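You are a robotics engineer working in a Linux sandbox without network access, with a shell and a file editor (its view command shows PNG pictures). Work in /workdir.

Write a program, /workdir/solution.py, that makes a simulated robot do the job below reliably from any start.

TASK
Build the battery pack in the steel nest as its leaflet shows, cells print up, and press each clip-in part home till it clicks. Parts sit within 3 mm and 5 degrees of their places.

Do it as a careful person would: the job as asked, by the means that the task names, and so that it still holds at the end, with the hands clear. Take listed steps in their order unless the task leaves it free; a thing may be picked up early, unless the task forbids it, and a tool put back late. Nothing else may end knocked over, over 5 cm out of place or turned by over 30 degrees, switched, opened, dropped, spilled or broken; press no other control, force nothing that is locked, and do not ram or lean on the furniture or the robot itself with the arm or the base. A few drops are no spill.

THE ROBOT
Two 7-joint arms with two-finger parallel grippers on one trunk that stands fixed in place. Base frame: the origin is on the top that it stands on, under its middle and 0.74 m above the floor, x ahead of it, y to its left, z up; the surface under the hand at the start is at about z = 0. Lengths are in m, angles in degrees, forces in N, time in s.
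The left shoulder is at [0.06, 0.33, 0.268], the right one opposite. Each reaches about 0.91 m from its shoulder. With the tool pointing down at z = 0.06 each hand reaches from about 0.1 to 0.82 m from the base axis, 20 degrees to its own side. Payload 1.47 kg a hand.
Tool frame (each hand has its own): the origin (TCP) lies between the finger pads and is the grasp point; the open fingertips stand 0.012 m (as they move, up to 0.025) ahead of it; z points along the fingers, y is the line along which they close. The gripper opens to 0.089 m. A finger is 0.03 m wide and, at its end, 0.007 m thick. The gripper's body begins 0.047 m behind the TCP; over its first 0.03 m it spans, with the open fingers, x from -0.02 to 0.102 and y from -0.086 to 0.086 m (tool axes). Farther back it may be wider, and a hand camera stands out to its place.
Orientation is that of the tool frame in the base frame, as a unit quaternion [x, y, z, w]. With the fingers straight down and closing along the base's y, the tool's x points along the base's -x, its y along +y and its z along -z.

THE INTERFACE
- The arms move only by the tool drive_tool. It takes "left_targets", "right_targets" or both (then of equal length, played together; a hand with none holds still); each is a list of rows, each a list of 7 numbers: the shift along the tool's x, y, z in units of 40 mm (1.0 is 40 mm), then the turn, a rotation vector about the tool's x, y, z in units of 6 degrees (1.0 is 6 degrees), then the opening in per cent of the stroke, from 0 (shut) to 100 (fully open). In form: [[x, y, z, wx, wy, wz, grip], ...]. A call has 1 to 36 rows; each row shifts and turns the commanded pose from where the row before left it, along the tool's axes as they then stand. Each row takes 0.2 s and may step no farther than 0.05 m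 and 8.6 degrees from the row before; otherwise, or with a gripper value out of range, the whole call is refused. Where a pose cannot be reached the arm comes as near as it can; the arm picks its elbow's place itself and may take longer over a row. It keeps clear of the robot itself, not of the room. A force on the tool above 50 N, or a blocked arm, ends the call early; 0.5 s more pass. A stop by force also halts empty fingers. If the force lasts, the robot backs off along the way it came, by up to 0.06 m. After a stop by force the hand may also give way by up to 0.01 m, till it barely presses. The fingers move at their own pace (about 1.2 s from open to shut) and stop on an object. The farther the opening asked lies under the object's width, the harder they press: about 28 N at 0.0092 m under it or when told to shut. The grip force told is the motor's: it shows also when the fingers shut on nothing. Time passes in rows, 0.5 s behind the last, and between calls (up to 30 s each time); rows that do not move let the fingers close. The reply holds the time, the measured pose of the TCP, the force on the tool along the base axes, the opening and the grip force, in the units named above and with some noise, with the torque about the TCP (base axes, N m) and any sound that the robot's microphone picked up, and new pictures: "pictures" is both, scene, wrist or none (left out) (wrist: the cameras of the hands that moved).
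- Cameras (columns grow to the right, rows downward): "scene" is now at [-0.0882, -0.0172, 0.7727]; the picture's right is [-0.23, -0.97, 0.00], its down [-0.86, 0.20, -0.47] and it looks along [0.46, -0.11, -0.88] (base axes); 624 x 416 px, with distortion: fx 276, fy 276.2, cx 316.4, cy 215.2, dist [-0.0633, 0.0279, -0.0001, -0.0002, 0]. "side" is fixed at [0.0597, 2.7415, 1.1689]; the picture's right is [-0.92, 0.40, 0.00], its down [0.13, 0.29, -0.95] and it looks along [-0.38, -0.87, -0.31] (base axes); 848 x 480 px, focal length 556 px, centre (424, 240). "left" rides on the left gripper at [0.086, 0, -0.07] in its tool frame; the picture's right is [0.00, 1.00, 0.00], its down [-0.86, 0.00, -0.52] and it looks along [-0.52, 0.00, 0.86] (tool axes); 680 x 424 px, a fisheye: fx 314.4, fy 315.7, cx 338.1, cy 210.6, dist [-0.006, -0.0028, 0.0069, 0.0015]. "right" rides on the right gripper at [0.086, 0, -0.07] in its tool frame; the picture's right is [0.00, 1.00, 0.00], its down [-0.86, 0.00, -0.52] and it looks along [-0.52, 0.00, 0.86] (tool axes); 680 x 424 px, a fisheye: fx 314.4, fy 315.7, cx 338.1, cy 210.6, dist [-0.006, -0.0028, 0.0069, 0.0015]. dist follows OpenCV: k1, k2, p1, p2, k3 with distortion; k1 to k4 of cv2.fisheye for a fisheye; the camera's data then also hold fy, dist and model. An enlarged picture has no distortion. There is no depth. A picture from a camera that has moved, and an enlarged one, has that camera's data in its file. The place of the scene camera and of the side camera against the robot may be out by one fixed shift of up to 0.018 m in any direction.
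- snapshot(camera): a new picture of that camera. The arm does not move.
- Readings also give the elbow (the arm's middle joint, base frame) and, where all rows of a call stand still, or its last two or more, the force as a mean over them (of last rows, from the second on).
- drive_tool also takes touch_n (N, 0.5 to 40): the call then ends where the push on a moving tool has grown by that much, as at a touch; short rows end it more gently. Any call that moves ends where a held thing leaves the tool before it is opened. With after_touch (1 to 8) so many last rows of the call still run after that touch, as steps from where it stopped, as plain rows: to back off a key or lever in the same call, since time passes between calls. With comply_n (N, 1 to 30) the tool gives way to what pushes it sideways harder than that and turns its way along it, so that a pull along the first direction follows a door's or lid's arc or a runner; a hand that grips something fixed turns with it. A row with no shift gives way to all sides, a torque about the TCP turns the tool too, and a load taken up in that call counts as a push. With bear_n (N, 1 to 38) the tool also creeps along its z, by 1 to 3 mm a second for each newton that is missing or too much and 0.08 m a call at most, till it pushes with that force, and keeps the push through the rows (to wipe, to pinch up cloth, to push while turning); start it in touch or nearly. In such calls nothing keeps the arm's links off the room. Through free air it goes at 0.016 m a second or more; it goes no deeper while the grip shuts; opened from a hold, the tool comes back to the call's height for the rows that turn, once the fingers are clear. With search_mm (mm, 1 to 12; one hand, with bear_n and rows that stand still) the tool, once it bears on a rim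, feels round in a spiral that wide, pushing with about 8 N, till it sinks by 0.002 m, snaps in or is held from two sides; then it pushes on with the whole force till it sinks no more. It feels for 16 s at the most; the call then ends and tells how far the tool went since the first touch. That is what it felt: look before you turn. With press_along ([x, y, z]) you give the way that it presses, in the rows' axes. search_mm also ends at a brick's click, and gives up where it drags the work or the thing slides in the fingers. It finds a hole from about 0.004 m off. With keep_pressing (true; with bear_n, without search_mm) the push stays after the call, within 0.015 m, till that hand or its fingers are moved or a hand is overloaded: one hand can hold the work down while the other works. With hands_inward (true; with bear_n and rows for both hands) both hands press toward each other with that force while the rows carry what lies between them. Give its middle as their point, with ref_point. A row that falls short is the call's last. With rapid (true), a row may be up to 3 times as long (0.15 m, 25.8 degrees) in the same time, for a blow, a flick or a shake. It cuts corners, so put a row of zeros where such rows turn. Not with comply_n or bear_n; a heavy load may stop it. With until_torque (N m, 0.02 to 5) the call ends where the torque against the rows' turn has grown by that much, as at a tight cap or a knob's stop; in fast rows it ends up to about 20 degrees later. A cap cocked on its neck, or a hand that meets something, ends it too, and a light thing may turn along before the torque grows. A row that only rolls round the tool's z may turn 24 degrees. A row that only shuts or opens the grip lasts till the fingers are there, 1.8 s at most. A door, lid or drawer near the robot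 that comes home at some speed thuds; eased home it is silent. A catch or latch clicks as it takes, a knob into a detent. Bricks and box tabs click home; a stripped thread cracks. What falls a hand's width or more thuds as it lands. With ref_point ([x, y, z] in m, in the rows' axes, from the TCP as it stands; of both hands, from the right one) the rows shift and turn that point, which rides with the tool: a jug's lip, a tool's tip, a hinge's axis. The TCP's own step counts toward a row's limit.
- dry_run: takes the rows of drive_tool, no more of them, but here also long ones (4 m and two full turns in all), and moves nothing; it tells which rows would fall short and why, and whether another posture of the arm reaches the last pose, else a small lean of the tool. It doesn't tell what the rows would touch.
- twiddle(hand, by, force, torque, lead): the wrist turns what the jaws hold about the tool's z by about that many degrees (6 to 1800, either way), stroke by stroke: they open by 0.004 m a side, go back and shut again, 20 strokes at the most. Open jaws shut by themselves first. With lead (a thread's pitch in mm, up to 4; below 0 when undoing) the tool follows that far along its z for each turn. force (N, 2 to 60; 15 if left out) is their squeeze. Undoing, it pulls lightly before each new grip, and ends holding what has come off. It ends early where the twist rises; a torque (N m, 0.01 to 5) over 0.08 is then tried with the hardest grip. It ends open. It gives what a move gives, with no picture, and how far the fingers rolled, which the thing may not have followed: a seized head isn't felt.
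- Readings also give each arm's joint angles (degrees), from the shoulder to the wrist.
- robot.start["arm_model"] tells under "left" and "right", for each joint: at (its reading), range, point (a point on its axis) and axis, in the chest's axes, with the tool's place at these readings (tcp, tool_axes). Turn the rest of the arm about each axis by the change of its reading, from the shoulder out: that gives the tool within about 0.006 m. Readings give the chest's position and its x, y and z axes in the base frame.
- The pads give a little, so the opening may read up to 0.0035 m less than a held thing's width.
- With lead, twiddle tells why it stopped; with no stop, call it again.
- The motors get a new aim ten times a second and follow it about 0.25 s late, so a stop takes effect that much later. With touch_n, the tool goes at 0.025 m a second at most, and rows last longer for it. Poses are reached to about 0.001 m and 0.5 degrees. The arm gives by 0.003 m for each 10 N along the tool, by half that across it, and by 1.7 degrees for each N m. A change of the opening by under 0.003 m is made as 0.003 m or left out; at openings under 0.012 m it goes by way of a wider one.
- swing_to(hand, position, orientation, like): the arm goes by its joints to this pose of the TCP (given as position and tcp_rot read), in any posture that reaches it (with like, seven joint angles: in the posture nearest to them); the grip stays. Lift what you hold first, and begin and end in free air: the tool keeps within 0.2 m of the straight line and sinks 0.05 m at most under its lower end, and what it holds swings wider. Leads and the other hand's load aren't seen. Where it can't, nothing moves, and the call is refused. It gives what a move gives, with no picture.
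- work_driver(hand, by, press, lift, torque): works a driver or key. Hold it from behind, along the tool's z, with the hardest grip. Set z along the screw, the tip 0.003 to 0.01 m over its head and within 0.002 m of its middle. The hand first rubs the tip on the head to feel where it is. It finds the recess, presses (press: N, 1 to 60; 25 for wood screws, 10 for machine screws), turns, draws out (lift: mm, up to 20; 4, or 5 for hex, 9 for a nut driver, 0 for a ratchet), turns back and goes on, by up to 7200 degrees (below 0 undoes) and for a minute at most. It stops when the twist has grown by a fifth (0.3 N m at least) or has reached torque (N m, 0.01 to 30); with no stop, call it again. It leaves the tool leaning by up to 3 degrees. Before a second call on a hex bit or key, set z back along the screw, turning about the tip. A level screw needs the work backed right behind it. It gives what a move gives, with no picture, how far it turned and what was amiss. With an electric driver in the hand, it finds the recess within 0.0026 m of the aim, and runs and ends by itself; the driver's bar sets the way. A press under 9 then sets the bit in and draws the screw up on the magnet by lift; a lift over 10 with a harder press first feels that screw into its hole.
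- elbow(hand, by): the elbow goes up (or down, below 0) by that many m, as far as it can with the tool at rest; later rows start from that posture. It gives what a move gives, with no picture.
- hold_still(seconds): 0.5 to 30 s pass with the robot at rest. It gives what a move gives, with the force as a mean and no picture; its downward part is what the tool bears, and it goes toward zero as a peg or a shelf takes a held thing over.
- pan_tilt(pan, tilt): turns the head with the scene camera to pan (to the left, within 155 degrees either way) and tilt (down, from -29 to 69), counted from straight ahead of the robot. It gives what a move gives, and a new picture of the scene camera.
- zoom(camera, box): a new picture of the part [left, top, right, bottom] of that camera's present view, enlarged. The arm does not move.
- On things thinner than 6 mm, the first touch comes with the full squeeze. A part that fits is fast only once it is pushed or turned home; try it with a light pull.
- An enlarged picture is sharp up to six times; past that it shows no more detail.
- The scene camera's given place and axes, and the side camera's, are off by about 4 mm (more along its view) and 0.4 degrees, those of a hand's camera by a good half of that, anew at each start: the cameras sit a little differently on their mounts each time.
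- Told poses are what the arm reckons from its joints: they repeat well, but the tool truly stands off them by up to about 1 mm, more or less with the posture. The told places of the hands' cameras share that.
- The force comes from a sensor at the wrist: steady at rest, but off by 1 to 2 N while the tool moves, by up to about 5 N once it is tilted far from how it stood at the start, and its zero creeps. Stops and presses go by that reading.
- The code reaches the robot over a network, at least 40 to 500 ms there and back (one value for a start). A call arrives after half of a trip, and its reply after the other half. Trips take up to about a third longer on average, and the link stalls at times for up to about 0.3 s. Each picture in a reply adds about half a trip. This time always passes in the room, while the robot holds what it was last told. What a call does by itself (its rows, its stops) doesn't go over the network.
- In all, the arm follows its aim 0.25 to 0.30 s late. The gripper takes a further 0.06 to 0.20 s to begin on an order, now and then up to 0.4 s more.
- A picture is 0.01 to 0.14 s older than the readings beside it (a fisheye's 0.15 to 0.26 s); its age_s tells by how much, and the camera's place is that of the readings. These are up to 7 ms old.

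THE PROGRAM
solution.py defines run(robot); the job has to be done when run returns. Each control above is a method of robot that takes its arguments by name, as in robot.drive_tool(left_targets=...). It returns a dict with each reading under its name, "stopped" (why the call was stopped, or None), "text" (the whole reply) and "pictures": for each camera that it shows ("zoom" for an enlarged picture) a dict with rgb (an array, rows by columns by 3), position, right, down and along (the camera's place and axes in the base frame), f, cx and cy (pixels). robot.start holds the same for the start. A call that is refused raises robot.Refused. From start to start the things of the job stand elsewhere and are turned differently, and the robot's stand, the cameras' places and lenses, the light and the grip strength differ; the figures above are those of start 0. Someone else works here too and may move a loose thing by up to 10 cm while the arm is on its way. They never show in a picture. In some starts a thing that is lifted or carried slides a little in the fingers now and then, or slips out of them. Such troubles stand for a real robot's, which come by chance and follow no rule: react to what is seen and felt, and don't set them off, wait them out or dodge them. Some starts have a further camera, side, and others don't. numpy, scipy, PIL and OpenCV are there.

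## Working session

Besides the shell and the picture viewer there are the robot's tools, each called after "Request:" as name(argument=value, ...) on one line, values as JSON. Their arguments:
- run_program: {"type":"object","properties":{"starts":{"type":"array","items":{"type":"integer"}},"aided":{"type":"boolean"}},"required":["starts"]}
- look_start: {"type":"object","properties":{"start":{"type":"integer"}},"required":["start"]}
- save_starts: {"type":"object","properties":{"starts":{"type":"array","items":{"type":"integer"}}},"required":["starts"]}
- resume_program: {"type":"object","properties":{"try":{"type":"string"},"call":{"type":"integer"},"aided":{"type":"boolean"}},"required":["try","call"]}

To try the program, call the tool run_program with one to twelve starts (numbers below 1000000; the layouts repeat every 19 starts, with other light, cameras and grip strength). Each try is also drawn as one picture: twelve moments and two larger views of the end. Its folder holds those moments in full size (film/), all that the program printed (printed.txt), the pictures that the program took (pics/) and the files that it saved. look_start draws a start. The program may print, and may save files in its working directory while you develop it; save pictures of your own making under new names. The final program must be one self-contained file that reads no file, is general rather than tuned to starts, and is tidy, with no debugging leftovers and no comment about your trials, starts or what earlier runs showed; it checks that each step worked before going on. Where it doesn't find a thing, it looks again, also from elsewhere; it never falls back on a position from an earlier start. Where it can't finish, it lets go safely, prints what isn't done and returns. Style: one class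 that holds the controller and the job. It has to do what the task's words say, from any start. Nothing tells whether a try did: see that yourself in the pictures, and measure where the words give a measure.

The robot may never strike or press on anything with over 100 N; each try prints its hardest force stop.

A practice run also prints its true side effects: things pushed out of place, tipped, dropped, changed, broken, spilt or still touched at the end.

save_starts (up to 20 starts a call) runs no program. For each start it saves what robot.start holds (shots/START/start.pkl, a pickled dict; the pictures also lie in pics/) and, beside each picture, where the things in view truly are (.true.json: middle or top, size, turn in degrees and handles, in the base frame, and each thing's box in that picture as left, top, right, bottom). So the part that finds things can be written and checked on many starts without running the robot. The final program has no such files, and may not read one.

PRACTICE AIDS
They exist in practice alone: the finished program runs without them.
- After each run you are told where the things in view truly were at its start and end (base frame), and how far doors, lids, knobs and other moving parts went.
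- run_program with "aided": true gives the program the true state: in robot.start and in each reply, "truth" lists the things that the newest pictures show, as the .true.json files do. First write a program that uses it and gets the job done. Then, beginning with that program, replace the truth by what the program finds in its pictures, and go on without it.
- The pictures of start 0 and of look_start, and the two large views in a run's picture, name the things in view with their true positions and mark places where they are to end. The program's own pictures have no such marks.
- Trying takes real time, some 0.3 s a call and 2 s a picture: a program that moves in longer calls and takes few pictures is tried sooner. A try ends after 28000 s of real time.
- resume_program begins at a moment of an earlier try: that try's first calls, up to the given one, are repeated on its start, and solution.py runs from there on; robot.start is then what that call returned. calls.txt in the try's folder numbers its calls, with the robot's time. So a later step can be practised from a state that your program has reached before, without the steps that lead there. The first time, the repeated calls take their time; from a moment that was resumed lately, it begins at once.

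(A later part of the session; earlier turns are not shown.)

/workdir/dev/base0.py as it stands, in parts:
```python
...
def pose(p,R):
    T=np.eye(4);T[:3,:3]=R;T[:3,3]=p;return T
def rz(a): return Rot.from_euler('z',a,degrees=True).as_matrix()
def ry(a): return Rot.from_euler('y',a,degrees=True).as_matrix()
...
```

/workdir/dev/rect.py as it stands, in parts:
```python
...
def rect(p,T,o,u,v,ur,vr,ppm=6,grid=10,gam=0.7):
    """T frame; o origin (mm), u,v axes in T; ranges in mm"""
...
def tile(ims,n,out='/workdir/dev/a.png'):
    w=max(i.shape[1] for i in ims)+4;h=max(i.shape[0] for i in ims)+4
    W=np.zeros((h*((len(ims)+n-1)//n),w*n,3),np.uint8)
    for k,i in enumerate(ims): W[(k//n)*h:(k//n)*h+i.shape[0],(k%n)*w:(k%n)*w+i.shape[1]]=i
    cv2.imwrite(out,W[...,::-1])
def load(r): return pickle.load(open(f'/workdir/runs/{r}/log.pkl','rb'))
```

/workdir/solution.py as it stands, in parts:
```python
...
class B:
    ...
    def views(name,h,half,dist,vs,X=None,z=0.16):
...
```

View /workdir/dev/a.png

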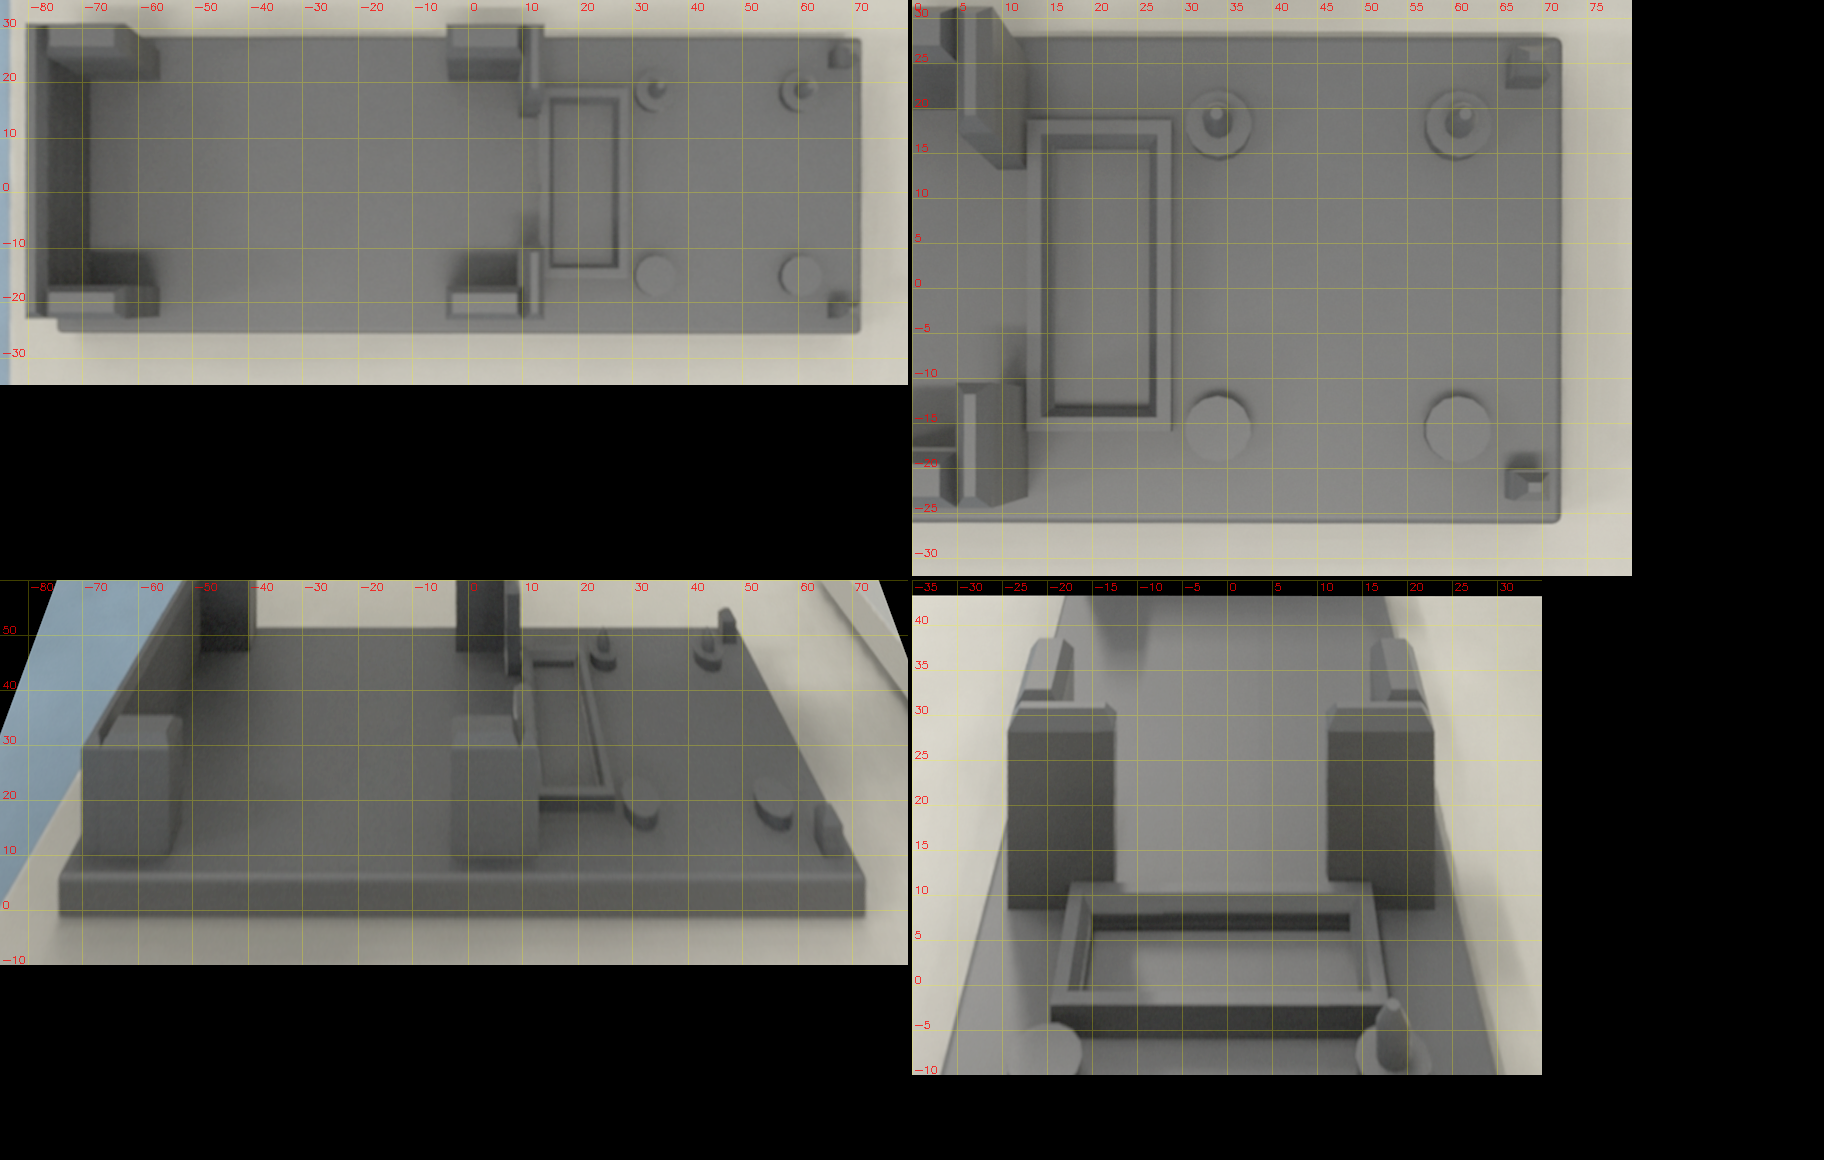

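```bash
mkdir -p /workdir/dev/src; cd /workdir/dev; cat > core0.py <<'E'
import numpy as np, cv2
from scipy.spatial.transform import Rotation as Rot
MM=1e-3
FACES=np.array([[0,2,3,1],[4,5,7,6],[0,1,5,4],[2,6,7,3],[0,4,6,2],[1,3,7,5]])
EDGES=[(a,b,i,j) for i in range(6) for j in range(i) for s in [sorted(set(FACES[i])&set(FACES[j]))] if len(s)==2 for a,b in [s]]
def solid(mat,x,y,z,inset=(0,0,0,0),bevel=0.,edges=True):
    x,y=sorted(x),sorted(y)
    c=[[x[i],y[j],z[0]] for j in (0,1) for i in (0,1)]
    xt=(x[0]+inset[0],x[1]-inset[1]);yt=(y[0]+inset[2],y[1]-inset[3])
    c+=[[xt[i],yt[j],z[1]] for j in (0,1) for i in (0,1)]
    return dict(material=mat,corners=np.array(c,float)*MM,bevel=bevel*MM,edges=edges)
def mirror(s,axis):
    c=s['corners'].copy();c[:,axis]*=-1
    return dict(s,corners=c[np.arange(8)^(1<<axis)])
def both(ss,axis=1): return ss+[mirror(s,axis) for s in ss]
def frame(mat,cx,ox,oy,ix,iy,z0,z1,z2,lead):
    out=[]
    for za,zb,l in ((z0,z1,0),(z1,z2,lead)):
        if zb-za<1e-6: continue
        out+=both([solid(mat,(cx-ox,cx+ox),(iy,oy),(za,zb),(0,0,l,0))])
        out+=[solid(mat,(cx-ox,cx-ix),(-oy,oy),(za,zb),(0,l,0,0)),solid(mat,(cx+ix,cx+ox),(-oy,oy),(za,zb),(l,0,0,0))]
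    return out
def planes_of(C):
    q=C[:,FACES];n=np.cross(q[:,:,2]-q[:,:,0],q[:,:,3]-q[:,:,1]);n/=np.linalg.norm(n,axis=2,keepdims=True)+1e-15
    return np.concatenate([n,-(n*q.mean(2)).sum(2,keepdims=True)],2)
def depth(planes,P):
    return (P@planes[...,:3].reshape(-1,3).T+planes[...,3].ravel()).reshape(len(P),-1,6).max(2)
def build(solids,step):
    C=np.array([s['corners'] for s in solids]);pl=planes_of(C);rec=[]
    for k,s in enumerate(solids):
        if not s['edges']: continue
        for a,b,i,j in EDGES:
            L=np.linalg.norm(C[k,b]-C[k,a])
            if L<1.2*MM: continue
            n=max(1,int(round(L/step)))
            rec+=[(k,a,b,i,j,(t+.5)/n) for t in range(n)]
    rec=np.array(rec);sh=dict(rec=rec,bevels=np.array([s['bevel'] for s in solids]));sh.update(regen(sh,C))
    P,n1,n2,t=sh['P'],sh['n1'],sh['n2'],sh['t']
    u1=np.cross(t,n1);u1*=-np.sign((u1*n2).sum(1))[:,None];u2=np.cross(t,n2);u2*=-np.sign((u2*n1).sum(1))[:,None]
    e=0.1*MM;ins=lambda Q: depth(pl,Q).min(1)<0
    cov1=ins(P+e*(2*u1+n1));cov2=ins(P+e*(2*u2+n2));ext1=ins(P-e*(2*u1+0.3*n1));ext2=ins(P-e*(2*u2+0.3*n2))
    over1=ins(P+e*(-2*u1+0.3*n1));over2=ins(P+e*(-2*u2+0.3*n2))
    drop=(cov1&cov2)|(~cov1&ext1&~over1)|(~cov2&ext2&~over2)
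    sh['rec']=rec[~drop];sh.update(regen(sh,C));sh['sunk']=(cov1|cov2)[~drop]
    return sh
def regen(sh,C):
    r=sh['rec'];k,a,b,i,j=r[:,:5].astype(int).T;pl=planes_of(C);d=C[k,b]-C[k,a]
    return dict(C=C,planes=pl,P=C[k,a]+d*r[:,5:],t=d/np.linalg.norm(d,axis=1,keepdims=True),n1=pl[k,i,:3],n2=pl[k,j,:3],bevel=sh['bevels'][k])
def blocked(planes,P,eye):
    n=planes[...,:3].reshape(-1,3);S=len(planes)
    a=(P@n.T+planes[...,3].ravel()).reshape(-1,S,6)+2e-5;b=((eye-P)@n.T).reshape(-1,S,6)
    t=-a/np.where(np.abs(b)<1e-12,1e-12,b)
    t0=np.where(b<0,t,0).max(2);t1=np.where(b>=0,t,1).min(2)
    return (np.maximum(t0,0)<np.minimum(t1,1)-1e-4).any(1)
def seen_points(sh,eye):
    P,n1,n2=sh['P'],sh['n1'],sh['n2'];v=eye-P;v/=np.linalg.norm(v,axis=1,keepdims=True)
    f1,f2=(v*n1).sum(1),(v*n2).sum(1);sil=f1*f2<0
    m=np.cross(sh['t'],v);m/=np.linalg.norm(m,axis=1,keepdims=True)+1e-9;m*=np.sign((m*(n1+n2)).sum(1))[:,None]
    mid=(n1+n2)/np.linalg.norm(n1+n2,axis=1,keepdims=True)
    return P+sh['bevel'][:,None]*(np.where(sil[:,None],m,mid)-n1-n2),np.maximum(f1,f2)>0.03,sil
def campose(p):
    R=np.array([p['right'],p['down'],p['along']]).T;u,_,vt=np.linalg.svd(R);T=np.eye(4);T[:3,:3]=u@vt;T[:3,3]=p['position'];return T
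def expm(d):
    T=np.eye(4);T[:3,:3]=Rot.from_rotvec(d[3:]).as_matrix();T[:3,3]=d[:3];return T
def proj(p,M,P):
    c=P@M[:3,:3].T+M[:3,3];return c[:,:2]/c[:,2:]*p['f']+[p['cx']-.5,p['cy']-.5]
def profile(p,uv,nrm,step,R=7):
    key=('b',round(step,1))
    if key not in p: p[key]=cv2.GaussianBlur(np.sqrt(p['rgb'].astype(np.float32)/255+0.002),(0,0),max(0.8,0.6*step))
    k=np.arange(-R-2,R+3)*step;tan=nrm[:,::-1]*[1,-1];acc=0
    for s in (-2.,0,2.):
        q=(uv[:,None]+k[None,:,None]*nrm[:,None]+s*step*tan[:,None]).astype(np.float32)
        acc=acc+cv2.remap(p[key],q[...,0],q[...,1],cv2.INTER_LINEAR,borderMode=cv2.BORDER_REPLICATE)
    g=np.linalg.norm(acc[:,2:]-acc[:,:-2],axis=2)/3
    a,b,c=g[:,:-2],g[:,1:-1],g[:,2:];peak=(b>=a)&(b>c)
    pos=k[2:-2]+step*np.clip(0.5*(a-c)/np.minimum(a-2*b+c,-1e-9),-.5,.5)
    return pos,peak*b**2/(b**2+0.025**2)
E
cat > models0.py <<'E'
from core0 import *
def chassis(d):
    s=[solid('black',(-d['L'],d['L']),(-d['W'],d['W']),(0,d['h']),bevel=0.6)]
    h,z1,z2=d['h'],d['z1'],d['z2'];yi,yo=d['yi'],d['yo'];a,b=d['a'],d['b']
    for x in ((d['x0'],d['x1']),(d['x2'],d['x3'])):
        s+=both([solid('black',x,(yi,yo),(h,z1)),solid('black',x,(yi,yo),(z1,z2),(a,a,a,a))])
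    s+=[solid('black',(d['e0'],d['e1']),(-yo,yo),(h,z1)),solid('black',(d['e0'],d['e1']),(-yo,yo),(z1,z2),(b,b,b,b))]
    s+=both([solid('black',(d['f0'],d['f1']),(d['fy'],yo),(h,z1)),solid('black',(d['f0'],d['f1']),(d['fy'],yo),(z1,z2),(b,b,b,b))])
    s+=frame('black',d['cx'],d['ox'],d['oy'],d['ix'],d['iy'],h,d['fz1'],d['fz2'],d['lead'])
    s+=both([solid('black',(d['p0'],d['p1']),(d['py'],yo),(h,d['pz1'])),solid('black',(d['p0'],d['p1']),(d['py'],yo),(d['pz1'],d['pz2']),(1,1,1,1))])
    return s
D_chassis=dict(L=73,W=27,h=7,z1=27,z2=30,yi=18.5,yo=23.7,a=1.1,b=1.,x0=-67,x1=-55,x2=-3,x3=9.5,e0=-69.7,e1=-66.7,f0=10.4,f1=13.4,fy=12,cx=21.8,ox=8,oy=17,ix=5.3,iy=14.3,fz1=8,fz2=10,lead=1.1,p0=66.7,p1=69.7,py=20.7,pz1=13,pz2=16)
def cover(d):
    L,W,H=d['L'],d['W'],d['H']
    s=both([solid('yellow',(-L,L),(d['hy'],W),(H-3,H))])+[solid('yellow',(-L,d['h0']),(-W,W),(H-3,H)),solid('yellow',(d['h1'],L),(-W,W),(H-3,H))]
    s+=frame('yellow',0,L,W,L-3,W-3,0,H-3,H-3,0)
    s+=[solid('label',(d['l0'],d['l1']),(-d['ly'],d['ly']),(H,H+.15))]
    return s
D_cover=dict(L=73,W=27,H=30,h0=46,h1=60,hy=12,l0=-66,l1=22,ly=22)
def nest(d):
    s=[solid('steel',(-d['L'],d['L']),(-d['W'],d['W']),(0,d['h']),bevel=0.6)];h,z1,z2,a=d['h'],d['z1'],d['z2'],d['a']
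    s+=both([solid('white',(d['e0'],d['e1']),(-d['ey'],d['ey']),(h,z1)),solid('white',(d['e0'],d['e1']),(-d['ey'],d['ey']),(z1,z2),(a,a,a,a))],0)
    s+=both(both([solid('white',(d['x0'],d['x1']),(d['y0'],d['y1']),(h,z1)),solid('white',(d['x0'],d['x1']),(d['y0'],d['y1']),(z1,z2),(a,a,a,a))],0))
    return s
D_nest=dict(L=88,W=42,h=12,z1=16,z2=20,a=1.5,e0=73.5,e1=80.5,ey=18,x0=48,x1=68,y0=27.5,y1=34.5)
def cell(d):
    s=[solid('blue',(-d['L'],d['L']),(-d['W'],d['W']),(0,d['H']),bevel=1.2)]
    s+=[solid('amber',(d['s0'],d['s1']),(-d['sy'],d['sy']),(d['H'],d['H']+.1))]
    s+=both([solid('metal',(d['L'],d['t1']),(d['ty0'],d['ty1']),(d['tz']-.15,d['tz']+.15))])
    return s
D_cell=dict(L=38,W=18,H=10,s0=31,s1=37,sy=17,t1=44,ty0=4,ty1=10,tz=5)
def pad(d): return [solid('pink',(-d['L'],d['L']),(-d['W'],d['W']),(0,d['H']),bevel=0.3)]
D_pad=dict(L=38,W=18,H=4)
def cap(d): return [solid('orange',(-d['L'],d['L']),(-d['W'],d['W']),(0,d['H']),bevel=0.3)]
D_cap=dict(L=9,W=14,H=11)
def fuse(d):
    return [solid('red',(-d['L'],d['L']),(-d['W'],d['W']),(d['z'],d['H']),bevel=0.5)]+both([solid('metal',(-.4,.4),(d['y0'],d['y1']),(0,d['z']))])
D_fuse=dict(L=2.5,W=9.5,H=18,z=6.5,y0=2,y1=7)
def block(d):
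    L,W,H,a,b=d['L'],d['W'],d['H'],d['a'],d['b']
    s=[solid('black',(-L+a,L-a),(-W+a,W-a),(0,d['z0']),(-a,)*4),solid('black',(-L,L),(-W,W),(d['z0'],d['z1'])),solid('black',(-L,L),(-W,W),(d['z1'],H),(b,)*4)]
    s+=both([solid('gold',(d['g0'],d['g1']),(y-d['gw'],y+d['gw']),(H,H+.1)) for y in (d['gp']/2,d['gp']*1.5)])
    return s
D_block=dict(L=6,W=11,H=33,a=1,b=1,z0=2,z1=31,g0=-3.5,g1=3.5,gw=1.6,gp=4.6)
def bridge(d):
    L,W,H,a=d['L'],d['W'],d['H'],d['a']
    s=[solid('white',(-L+a,L-a),(-W+a,W-a),(0,d['z0']),(-a,)*4),solid('white',(-L,L),(-W,W),(d['z0'],H))]
    s+=both([solid('copper',(d['g0'],d['g1']),(d['y0'],d['y1']),(H,H+.1))])
    return s
D_bridge=dict(L=5,W=14,H=23,a=1,z0=2,g0=-3,g1=3,y0=3.5,y1=9.5)
def board(d):
    h=d['h'];s=[solid('green',(-d['L'],d['L']),(-d['W'],d['W']),(0,h))]
    s+=frame('white',d['cx'],d['ox'],d['oy'],d['ix'],d['iy'],h,d['z1'],d['z2'],d['lead'])
    s+=frame('black',d['fx'],d['fox'],d['foy'],d['fix'],d['fiy'],h,d['fz1'],d['fz2'],d['flead'])
    return s
D_board=dict(L=17,W=20.5,h=1.6,cx=8.3,ox=8.8,oy=13.8,ix=6.3,iy=11.3,z1=4.6,z2=6.6,lead=1.1,fx=-9,fox=4.3,foy=11,fix=0.8,fiy=7.5,fz1=8,fz2=10,flead=1.1)
E
cat > bundle.py <<'E'
import sys,json;sys.path.insert(0,'/workdir/dev')
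from rect import load,tile,pose,rz,rx,ry
from core0 import *
import models0 as M
def bundle(objs,cal,sched,verbose=True):
    """objs: dict(name,T,views[(entry,calkey)],free[list]); cal: {key:6vec}"""
    for step_mm,sig,free_on in sched:
        rows=[];off=0;idx={}
        for k in cal: idx[k]=off;off+=6
        for o in objs: o['i']=off;off+=6
        pidx={}
        for o in objs:
            for n in (o['free'] if free_on else []):
                if (o['name'],n) not in pidx: pidx[o['name'],n]=off;off+=1
        for o in objs:
            fn=getattr(M,o['name']);d=getattr(M,'D_'+o['name']);sh=build(fn(d),o.get('step',1.)*MM)
            pert={n:dict(sh,**regen(sh,np.array([s['corners'] for s in fn(dict(d,**{n:d[n]+0.01}))]))) for n in (o['free'] if free_on else [])}
            for e,ck in o['views']:
                p=e['pic'];Cw=campose(p)@cal[ck];Mx=np.linalg.inv(Cw)@o['T'];eye=np.linalg.inv(Mx)[:3,3]
                Q,ok,sil=seen_points(sh,eye);ok&=~blocked(sh['planes'],sh['P'],eye);uv=proj(p,Mx,Q)
                ok&=(uv>10).all(1)&(uv<670).all(1)
                wz=(sh['P']@o['T'][2,:3]+o['T'][2,3]);ok&=sil|~sh['sunk']|True
                Q=Q[ok];uv=uv[ok];t=proj(p,Mx,Q+1e-4*sh['t'][ok])-uv;n=t[:,::-1]*[1,-1];n/=np.linalg.norm(n,axis=1,keepdims=True)
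                ppm=p['f']/np.linalg.norm(eye)*MM;st=max(0.7,step_mm*ppm);pos,w=profile(p,uv,n,st)
                J=np.zeros((len(Q),off))
                for a in range(6):
                    dd=np.zeros(6);dd[a]=1e-5
                    J[:,idx[ck]+a]=((proj(p,np.linalg.inv(Cw@expm(dd))@o['T'],Q)-uv)*n).sum(1)/1e-5
                    J[:,o['i']+a]=((proj(p,Mx@expm(dd),Q)-uv)*n).sum(1)/1e-5
                for nm,s2 in pert.items(): J[:,pidx[o['name'],nm]]=((proj(p,Mx,seen_points(s2,eye)[0][ok])-uv)*n).sum(1)/1e-5
                rows.append((J/st,pos/st,w,o,e,uv,n,st,ppm))
        J=np.concatenate([r[0] for r in rows]);pos=np.concatenate([r[1] for r in rows]);w=np.concatenate([r[2] for r in rows]);x=np.zeros(off)
        pr=np.full(off,1/(3e-3)**2)
        for k in list(idx.values()): pr[k+3:k+6]=1/0.01**2
        for o in objs: pr[o['i']:o['i']+3]=1/0.01**2;pr[o['i']+3:o['i']+6]=1/0.1**2
        for k in pidx.values(): pr[k]=1/(0.3e-3)**2
        for s in np.geomspace(sig,1.,8):
            ww=w*np.exp(-0.5*((pos-(J@x)[:,None])/s)**2);tot=ww.sum(1);tg=(ww*pos).sum(1)/(tot+1e-9);wt=tot/(tot+0.2)/s**2
            x=np.linalg.solve(J.T@(J*wt[:,None])+np.diag(pr),J.T@(wt*tg))
        for k in cal: cal[k]=cal[k]@expm(x[idx[k]:idx[k]+6])
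        for o in objs: o['T']=o['T']@expm(x[o['i']:o['i']+6])
        for (nm,n),k in pidx.items(): getattr(M,'D_'+nm)[n]+=x[k]/MM
    if verbose:
        for k in cal: print(k,np.round(cal[k][:3,3]*1e3,2),np.round(Rot.from_matrix(cal[k][:3,:3]).as_rotvec(degrees=True),3))
        for o in objs: print(o['name'],np.round(o['T'][:3,3]*1e3,1),np.round(Rot.from_matrix(o['T'][:3,:3]).as_euler('ZYX',degrees=True),2),{k:round(float(getattr(M,'D_'+o['name'])[k]),2) for k in o['free']})
    return rows
def overlay(row,sc=1,gam=0.7,crop=True):
    J,pos,w,o,e,uv,n,st,ppm=row;im=(255*(e['pic']['rgb']/255.)**gam).astype(np.uint8)
    lo=np.maximum(uv.min(0)-15,0).astype(int);hi=(uv.max(0)+15).astype(int);im=im[lo[1]:hi[1],lo[0]:hi[0]]
    sc=sc/max(im.shape);im=cv2.resize(im,None,fx=sc,fy=sc,interpolation=cv2.INTER_CUBIC)
    sup=(w*np.exp(-0.5*pos**2/1.5**2)).sum(1)
    for q,s in zip((uv-lo+.5)*sc-.5,sup): cv2.circle(im,(int(q[0]*16),int(q[1]*16)),12,(0,255,255) if s>0.25 else (255,0,255),-1,cv2.LINE_AA,4)
    return im
E
cat > fit1.py <<'E'
from bundle import *
L3=load('003_start0');L4=load('004_start0');L5=load('005_start1')
def lying(c,yaw,h): 
    R=rz(yaw)@ry(90);return pose(np.array(c)-R@[0,0,h/2e3],R)
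cal={k:np.eye(4) for k in ('L0','R0','R1')}
V=lambda L,r,k:[(L[i],k) for i in r]
objs=[dict(name='chassis',T=pose([.26,.115,.008],rz(-90)),views=V(L4,range(10),'L0'),free=[k for k in M.D_chassis],step=1.5),
dict(name='cover',T=pose([.437,.092,.008],rz(149)),views=V(L4,range(10,14),'L0'),free=[k for k in M.D_cover],step=2),
dict(name='nest',T=pose([.27,-.08,.008],rz(-90)),views=V(L4,range(14,18),'L0')+V(L3,range(20,24),'R0'),free=[k for k in M.D_nest],step=2),
dict(name='cell',T=pose([.299,-.238,.008],rz(-90)),views=V(L4,range(18,22),'R0'),free=[k for k in M.D_cell]),
dict(name='pad',T=pose([.379,-.159,.008],rz(-165)),views=V(L4,range(22,26),'R0'),free=[k for k in M.D_pad]),
dict(name='cap',T=pose([.447,-.315,.008],rz(17)),views=V(L3,range(15,20),'R0'),free=[k for k in M.D_cap]),
dict(name='board',T=pose([.447,-.24,.016],rz(-90)),views=V(L3,range(0,5),'R0'),free=[k for k in M.D_board]),
dict(name='fuse',T=lying([.411,-.355,.0105],-96,18),views=V(L3,range(5,10),'R0'),free=[k for k in M.D_fuse],step=.7),
dict(name='block',T=lying([.324,-.327,.014],64,33),views=V(L3,range(10,15),'R0'),free=[k for k in M.D_block]),
dict(name='bridge',T=lying([.245,-.277,.013],-161-45,23),views=V(L5,range(0,7),'R1'),free=[k for k in M.D_bridge]),
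]
objs[-1]['T']=lying([.245,-.277,.013],166,23)
rows=bundle(objs,cal,[(.8,4,0),(.6,3,0),(.4,3,0),(.3,3,0),(.25,2,1),(.25,2,1),(.2,2,1),(.15,2,1),(.12,1.5,1),(.12,1.5,1)])
import pickle;pickle.dump((objs,cal,{k:v for k,v in vars(M).items() if k[:2]=='D_'}),open('fit1.pkl','wb'))
sel={'chassis':[1,6,7],'cover':[1],'nest':[1],'cell':[2],'cap':[1],'board':[1,2],'fuse':[1],'block':[3],'bridge':[5]}
ims=[]
for n,ii in sel.items():
    rr=[r for r in rows if r[3]['name']==n];ims+=[overlay(rr[i],470) for i in ii]
tile(ims,4)
E
time python3 fit1.py
```

```text
bash:  1471 Killed                     python3 fit1.py

real	0m16.687s
user	0m16.649s
sys	0m4.532s
```

View /workdir/dev/a.png

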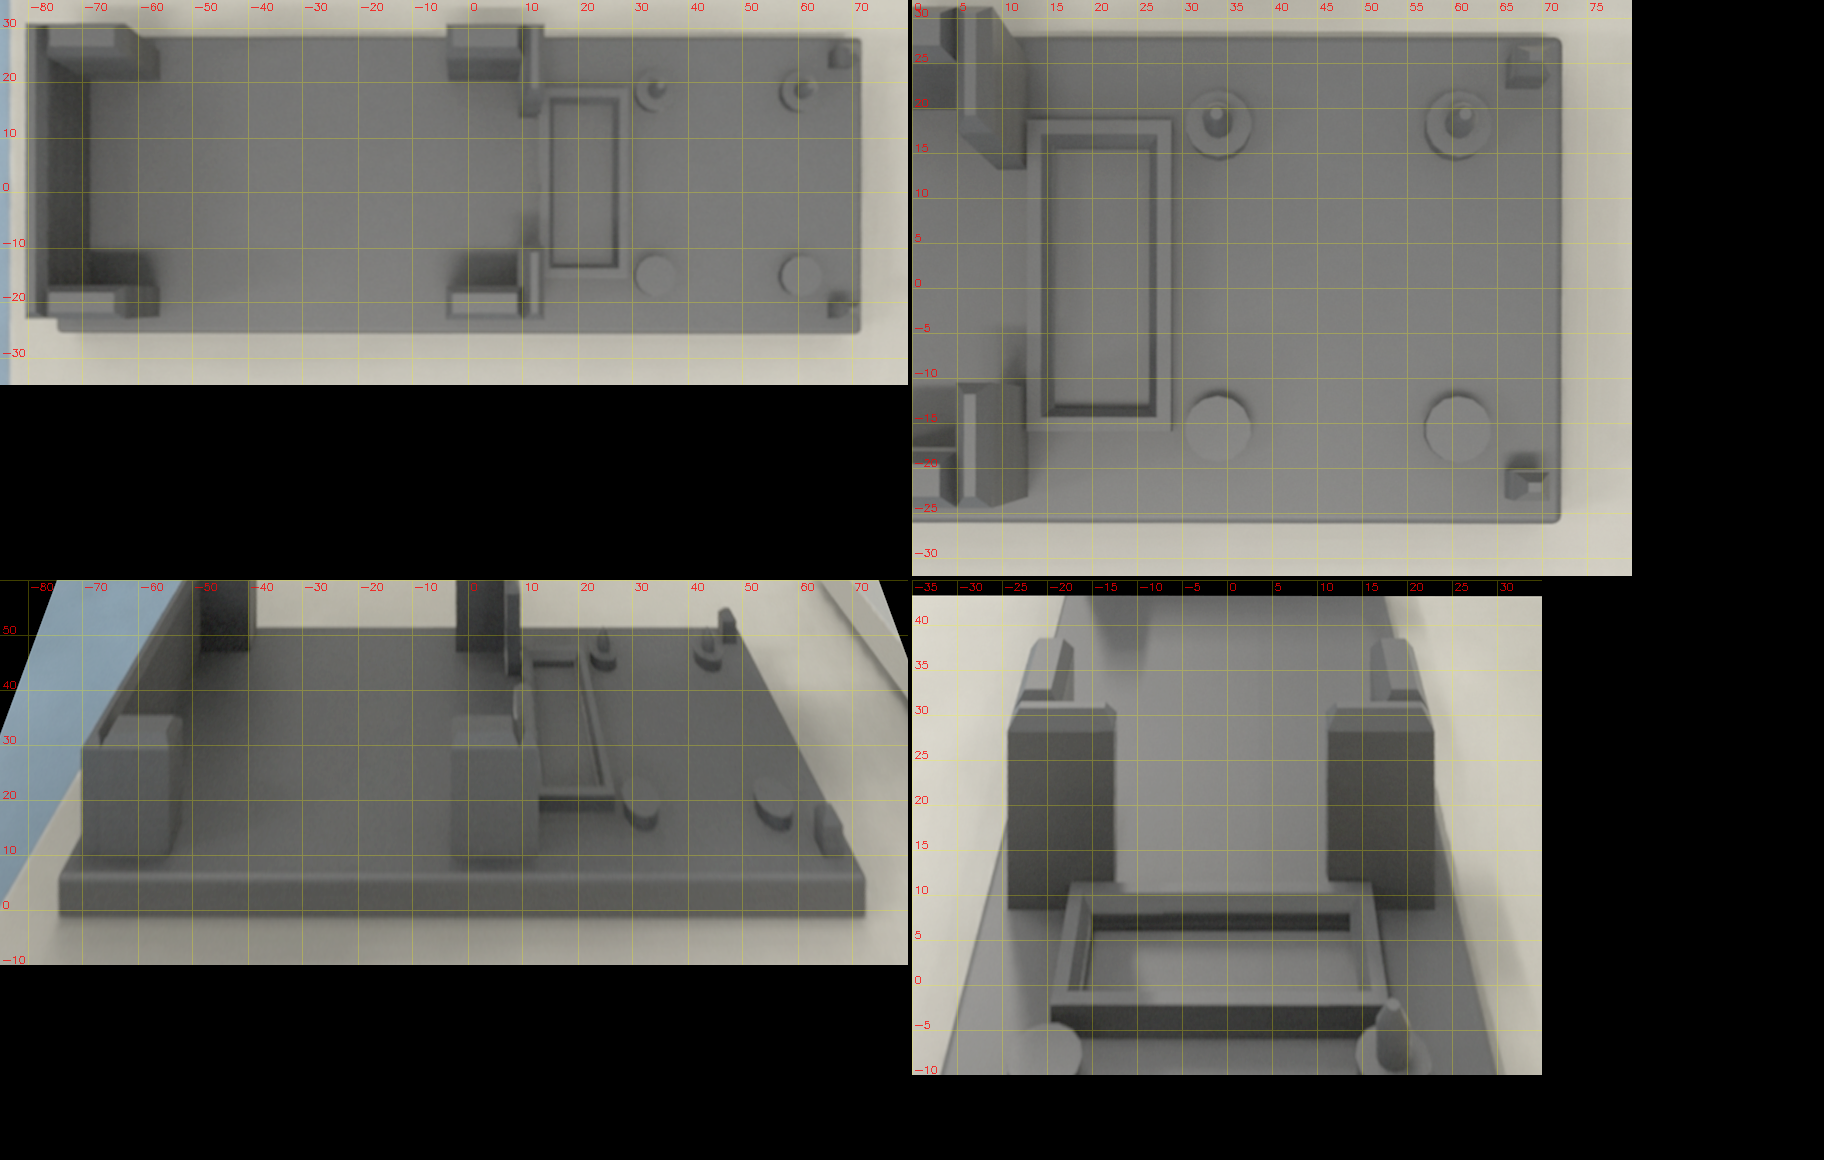

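```bash
cd /workdir/dev; python3 - <<'E'
s=open('core0.py').read()
s=s.replace("""    key=('b',round(step,1))
    if key not in p: p[key]=cv2""","    img=cv2").replace("cv2.remap(p[key]","cv2.remap(img")
open('core0.py','w').write(s)
s=open('bundle.py').read()
s=s.replace("        pidx={}\n","        pidx={};vidx={}\n        for o in objs:\n            for e,ck in o['views']: vidx[id(e)]=off;off+=3;e.setdefault('off',np.zeros(3))\n")
s=s.replace("Cw=campose(p)@cal[ck];","Cw=pose(e['off'],np.eye(3))@campose(p)@cal[ck];")
s=s.replace("J=np.zeros((len(Q),off))","J=np.zeros((len(Q),off),np.float32)\n                for a in range(3): J[:,vidx[id(e)]+a]=((proj(p,np.linalg.inv(pose(np.eye(3)[a]*1e-5,np.eye(3))@Cw)@o['T'],Q)-uv)*n).sum(1)/1e-5")
s=s.replace("rows.append((J/st,","import scipy.sparse as sp;rows.append((sp.csr_matrix(J.astype(float)/st),")
s=s.replace("J=np.concatenate([r[0] for r in rows])","J=sp.vstack([r[0] for r in rows]).tocsr()")
s=s.replace("        for s in np.geomspace","        x0=np.zeros(off)\n        for r in rows: k=vidx[id(r[4])];pr[k:k+3]=1/(0.03e-3)**2;x0[k:k+3]=-r[4]['off']\n        for s in np.geomspace")
s=s.replace("x=np.linalg.solve(J.T@(J*wt[:,None])+np.diag(pr),J.T@(wt*tg))","x=np.linalg.solve((J.T@sp.diags(wt)@J).toarray()+np.diag(pr),J.T@(wt*tg)+pr*x0)")
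s=s.replace("        for k in cal: cal[k]=","        for r in rows: k=vidx[id(r[4])];r[4]['off']=r[4]['off']+x[k:k+3]\n        for k in cal: cal[k]=")
s=s.replace("    if verbose:\n","    if verbose:\n        print('view offsets rms',np.sqrt(np.mean([r[4]['off']**2 for r in rows],0))*1e3)\n")
open('bundle.py','w').write(s)
E
rm a.png; time python3 fit1.py
```

```text
view offsets rms [0.18505032 0.12583963 0.09442137]
L0 [-0.95 -0.69 -0.57] [ 0.065 -0.12   0.102]
R0 [ 1.24 -0.61 -5.23] [ 0.065 -0.125  0.129]
R1 [-1.65 -0.96  5.15] [-0.115  0.206 -0.18 ]
chassis [260.6 114.9   7.3] [-9.022e+01 -3.000e-02  7.000e-02] {'L': 73.16, 'W': 26.95, 'h': 7.72, 'z1': 27.87, 'z2': 29.91, 'yi': 18.64, 'yo': 24.06, 'a': 1.16, 'b': 1.18, 'x0': -66.9, 'x1': -54.15, 'x2': -1.94, 'x3': 10.68, 'e0': -69.08, 'e1': -66.71, 'f0': 10.66, 'f1': 14.13, 'fy': 12.06, 'cx': 22.34, 'ox': 7.76, 'oy': 16.79, 'ix': 5.32, 'iy': 14.35, 'fz1': 7.83, 'fz2': 11.29, 'lead': 0.94, 'p0': 66.84, 'p1': 70.55, 'py': 21.06, 'pz1': 13.86, 'pz2': 15.79}
cover [437.5  91.7   7.4] [1.4917e+02 1.4000e-01 0.0000e+00] {'L': 73.1, 'W': 26.96, 'H': 29.26, 'h0': 47.53, 'h1': 59.92, 'hy': 11.57, 'l0': -65.89, 'l1': 20.93, 'ly': 19.74}
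nest [269.7 -80.5   9.9] [-9.023e+01 -2.000e-02 -2.000e-02] {'L': 88.06, 'W': 41.77, 'h': 12.04, 'z1': 14.55, 'z2': 17.31, 'a': 1.45, 'e0': 73.75, 'e1': 81.22, 'ey': 18.0, 'x0': 48.23, 'x1': 68.2, 'y0': 27.55, 'y1': 35.11}
cell [ 298.3 -238.6    6.7] [-90.24  -0.17   0.  ] {'L': 38.12, 'W': 17.82, 'H': 10.37, 's0': 31.15, 's1': 37.18, 'sy': 17.06, 't1': 44.41, 'ty0': 3.95, 'ty1': 9.21, 'tz': 4.78}
pad [ 378.2 -159.6    6.5] [-1.655e+02 -3.000e-02  6.000e-02] {'L': 37.97, 'W': 18.0, 'H': 4.57}
cap [ 446.1 -315.4    7. ] [16.29 -0.13  0.  ] {'L': 9.06, 'W': 14.05, 'H': 10.88}
board [ 446.3 -240.4   15.2] [-9.02e+01 -4.00e-02 -4.00e-02] {'L': 16.91, 'W': 20.42, 'h': 1.35, 'cx': 8.04, 'ox': 8.82, 'oy': 13.82, 'ix': 6.22, 'iy': 11.22, 'z1': 4.51, 'z2': 6.01, 'lead': 1.05, 'fx': -8.98, 'fox': 4.45, 'foy': 10.86, 'fix': 1.08, 'fiy': 7.47, 'fz1': 8.02, 'fz2': 10.0, 'flead': 1.25}
fuse [ 411.5 -346.     9.6] [-56.82  89.64  38.93] {'L': 2.42, 'W': 9.48, 'H': 18.54, 'z': 6.6, 'y0': 2.0, 'y1': 7.21}
block [ 317.1 -342.8   13.1] [73.42 89.86  5.34] {'L': 6.02, 'W': 11.03, 'H': 33.55, 'a': 0.91, 'b': 1.27, 'z0': 1.27, 'z1': 31.62, 'g0': -3.55, 'g1': 3.66, 'gw': 1.69, 'gp': 4.42}
bridge [ 255.4 -279.2   11.8] [162.33  89.92  -3.89] {'L': 4.87, 'W': 13.67, 'H': 22.47, 'a': 0.8, 'z0': 1.27, 'g0': -2.61, 'g1': 4.82, 'y0': 3.38, 'y1': 9.24}
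real	0m11.561s
user	0m14.936s
sys	0m0.778s
```

View /workdir/dev/a.png

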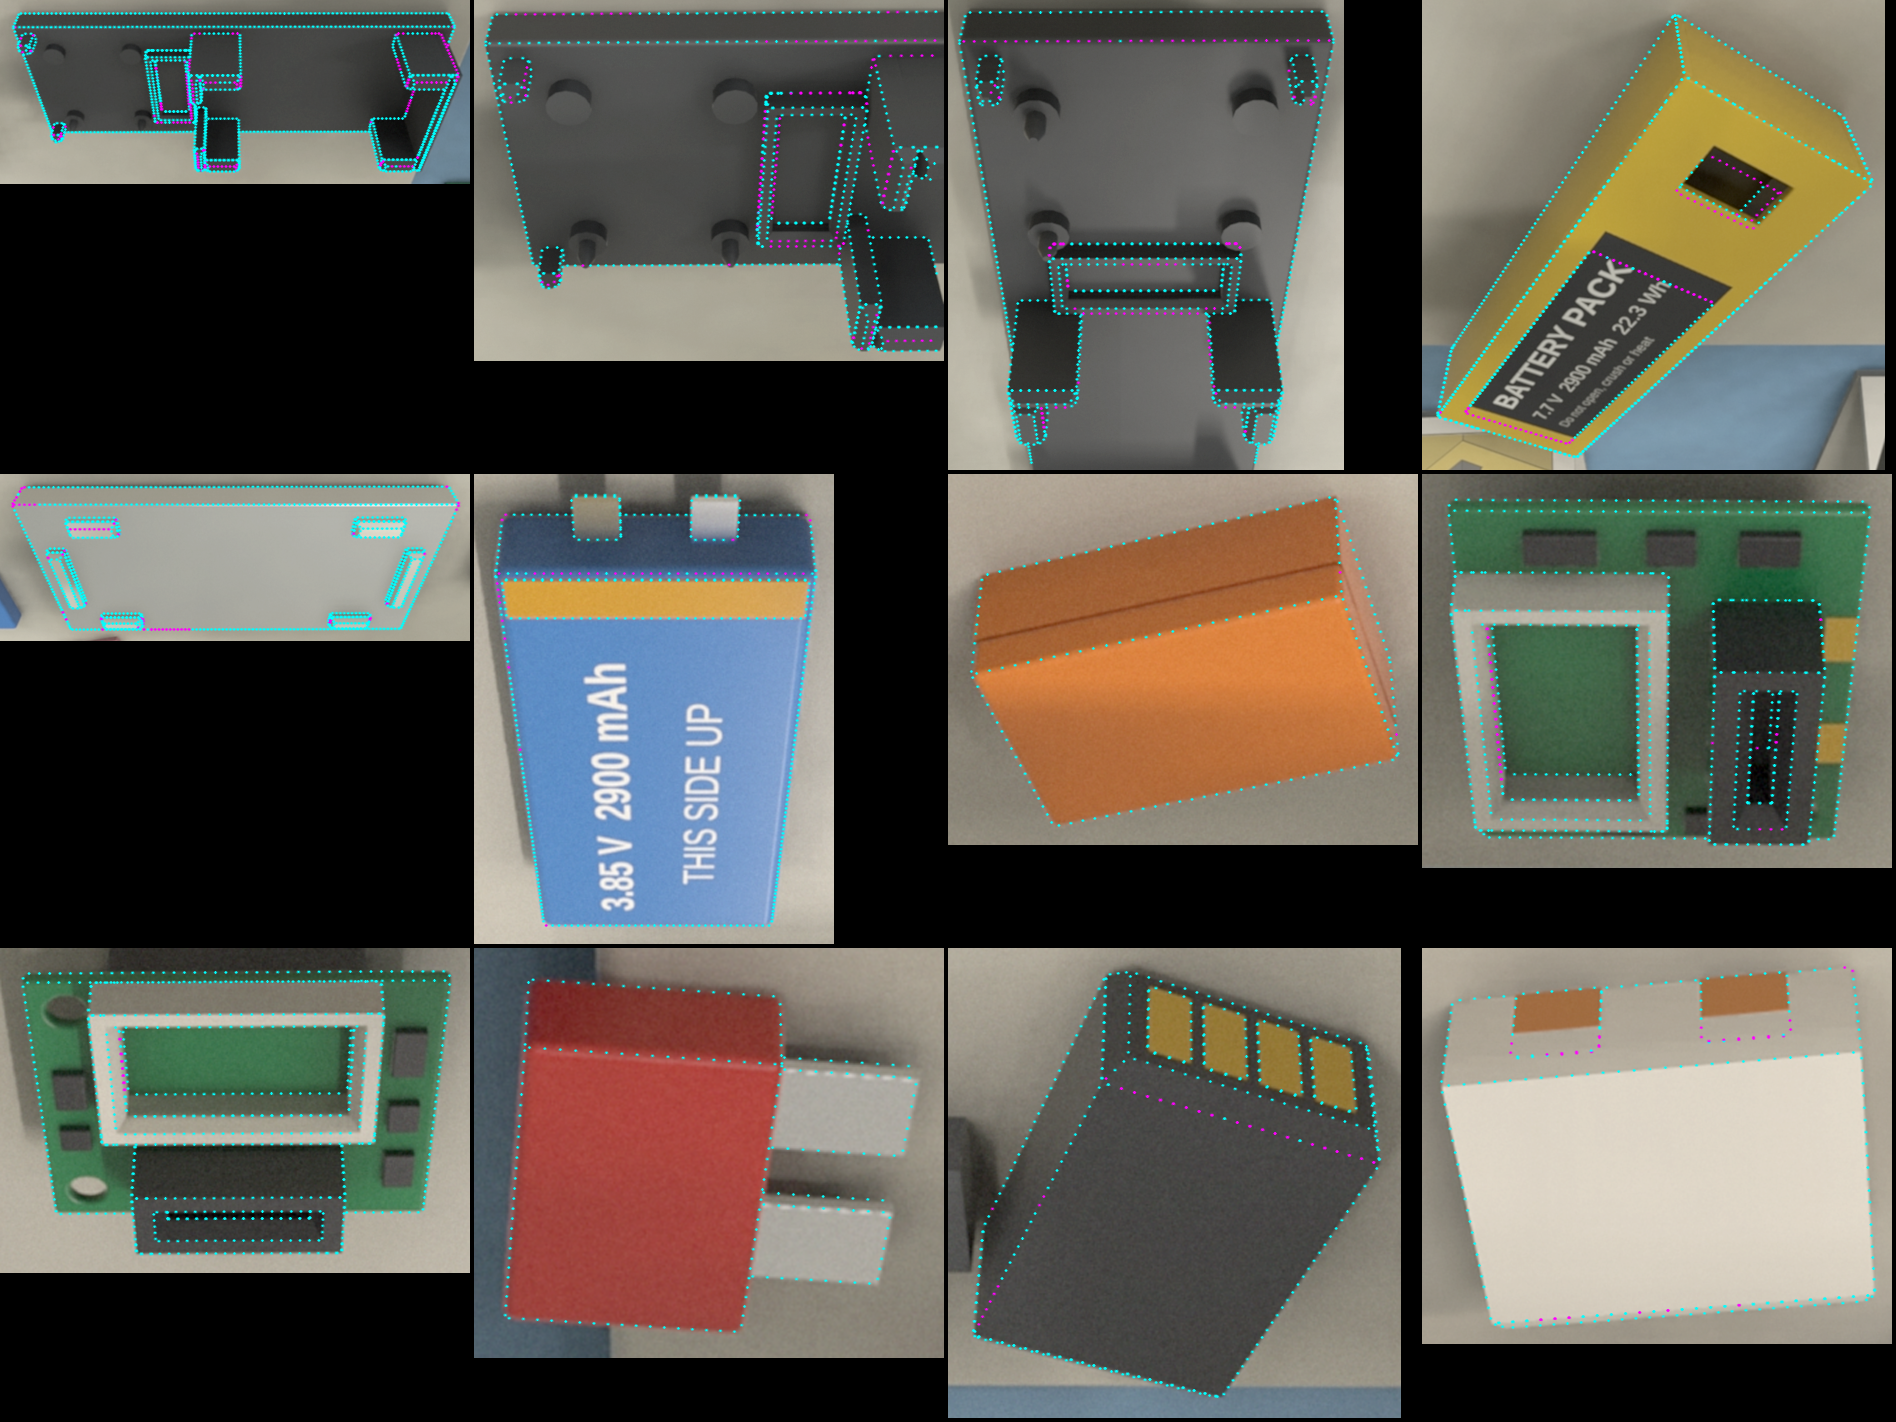

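```bash
cd /workdir/dev; cat > rect2.py <<'E'
import pickle,cv2
from rect import *
from core0 import campose
objs,cal,D=pickle.load(open('fit1.pkl','rb'))
O={o['name']:o for o in objs}
def P(e,ck):
    p=dict(e['pic']);C=pose(e['off'],np.eye(3))@campose(p)@cal[ck];p.update(position=C[:3,3],right=C[:3,0],down=C[:3,1],along=C[:3,2]);return p
def R(n,i,*a,**k): return rect(P(*O[n]['views'][i]),O[n]['T'],*a,**k)
if __name__=='__main__':
    X,Y,Z=np.eye(3);L5=load('005_start1')
    ims=[R('board',0,[0,0,1.4],X,Y,(-21,21),(-23,23),10,5),R('chassis',5,[0,0,11.],X,Y,(28,75),(-28,28),8.3,5,0.5),R('cover',0,[0,0,29.3],X,Y,(15,76),(-30,30),7.6,5),R('cover',0,[0,0,29.3],X,Y,(-76,-15),(-30,30),7.6,5),
     R('chassis',6,[0,17,0],X,Z,(28,75),(0,30),10,5,0.5),R('bridge',5,[0,0,22.5],Y,X,(-16,16),(-8,8),14,2),cv2.resize(L5[7]['pic']['rgb'][470:170:-1,460:160:-1],(465,465)),cv2.resize(L5[9]['pic']['rgb'][470:170:-1,520:220:-1],(465,465))]
    tile(ims,4)
E
python3 rect2.py
```

```text
(no output)
```

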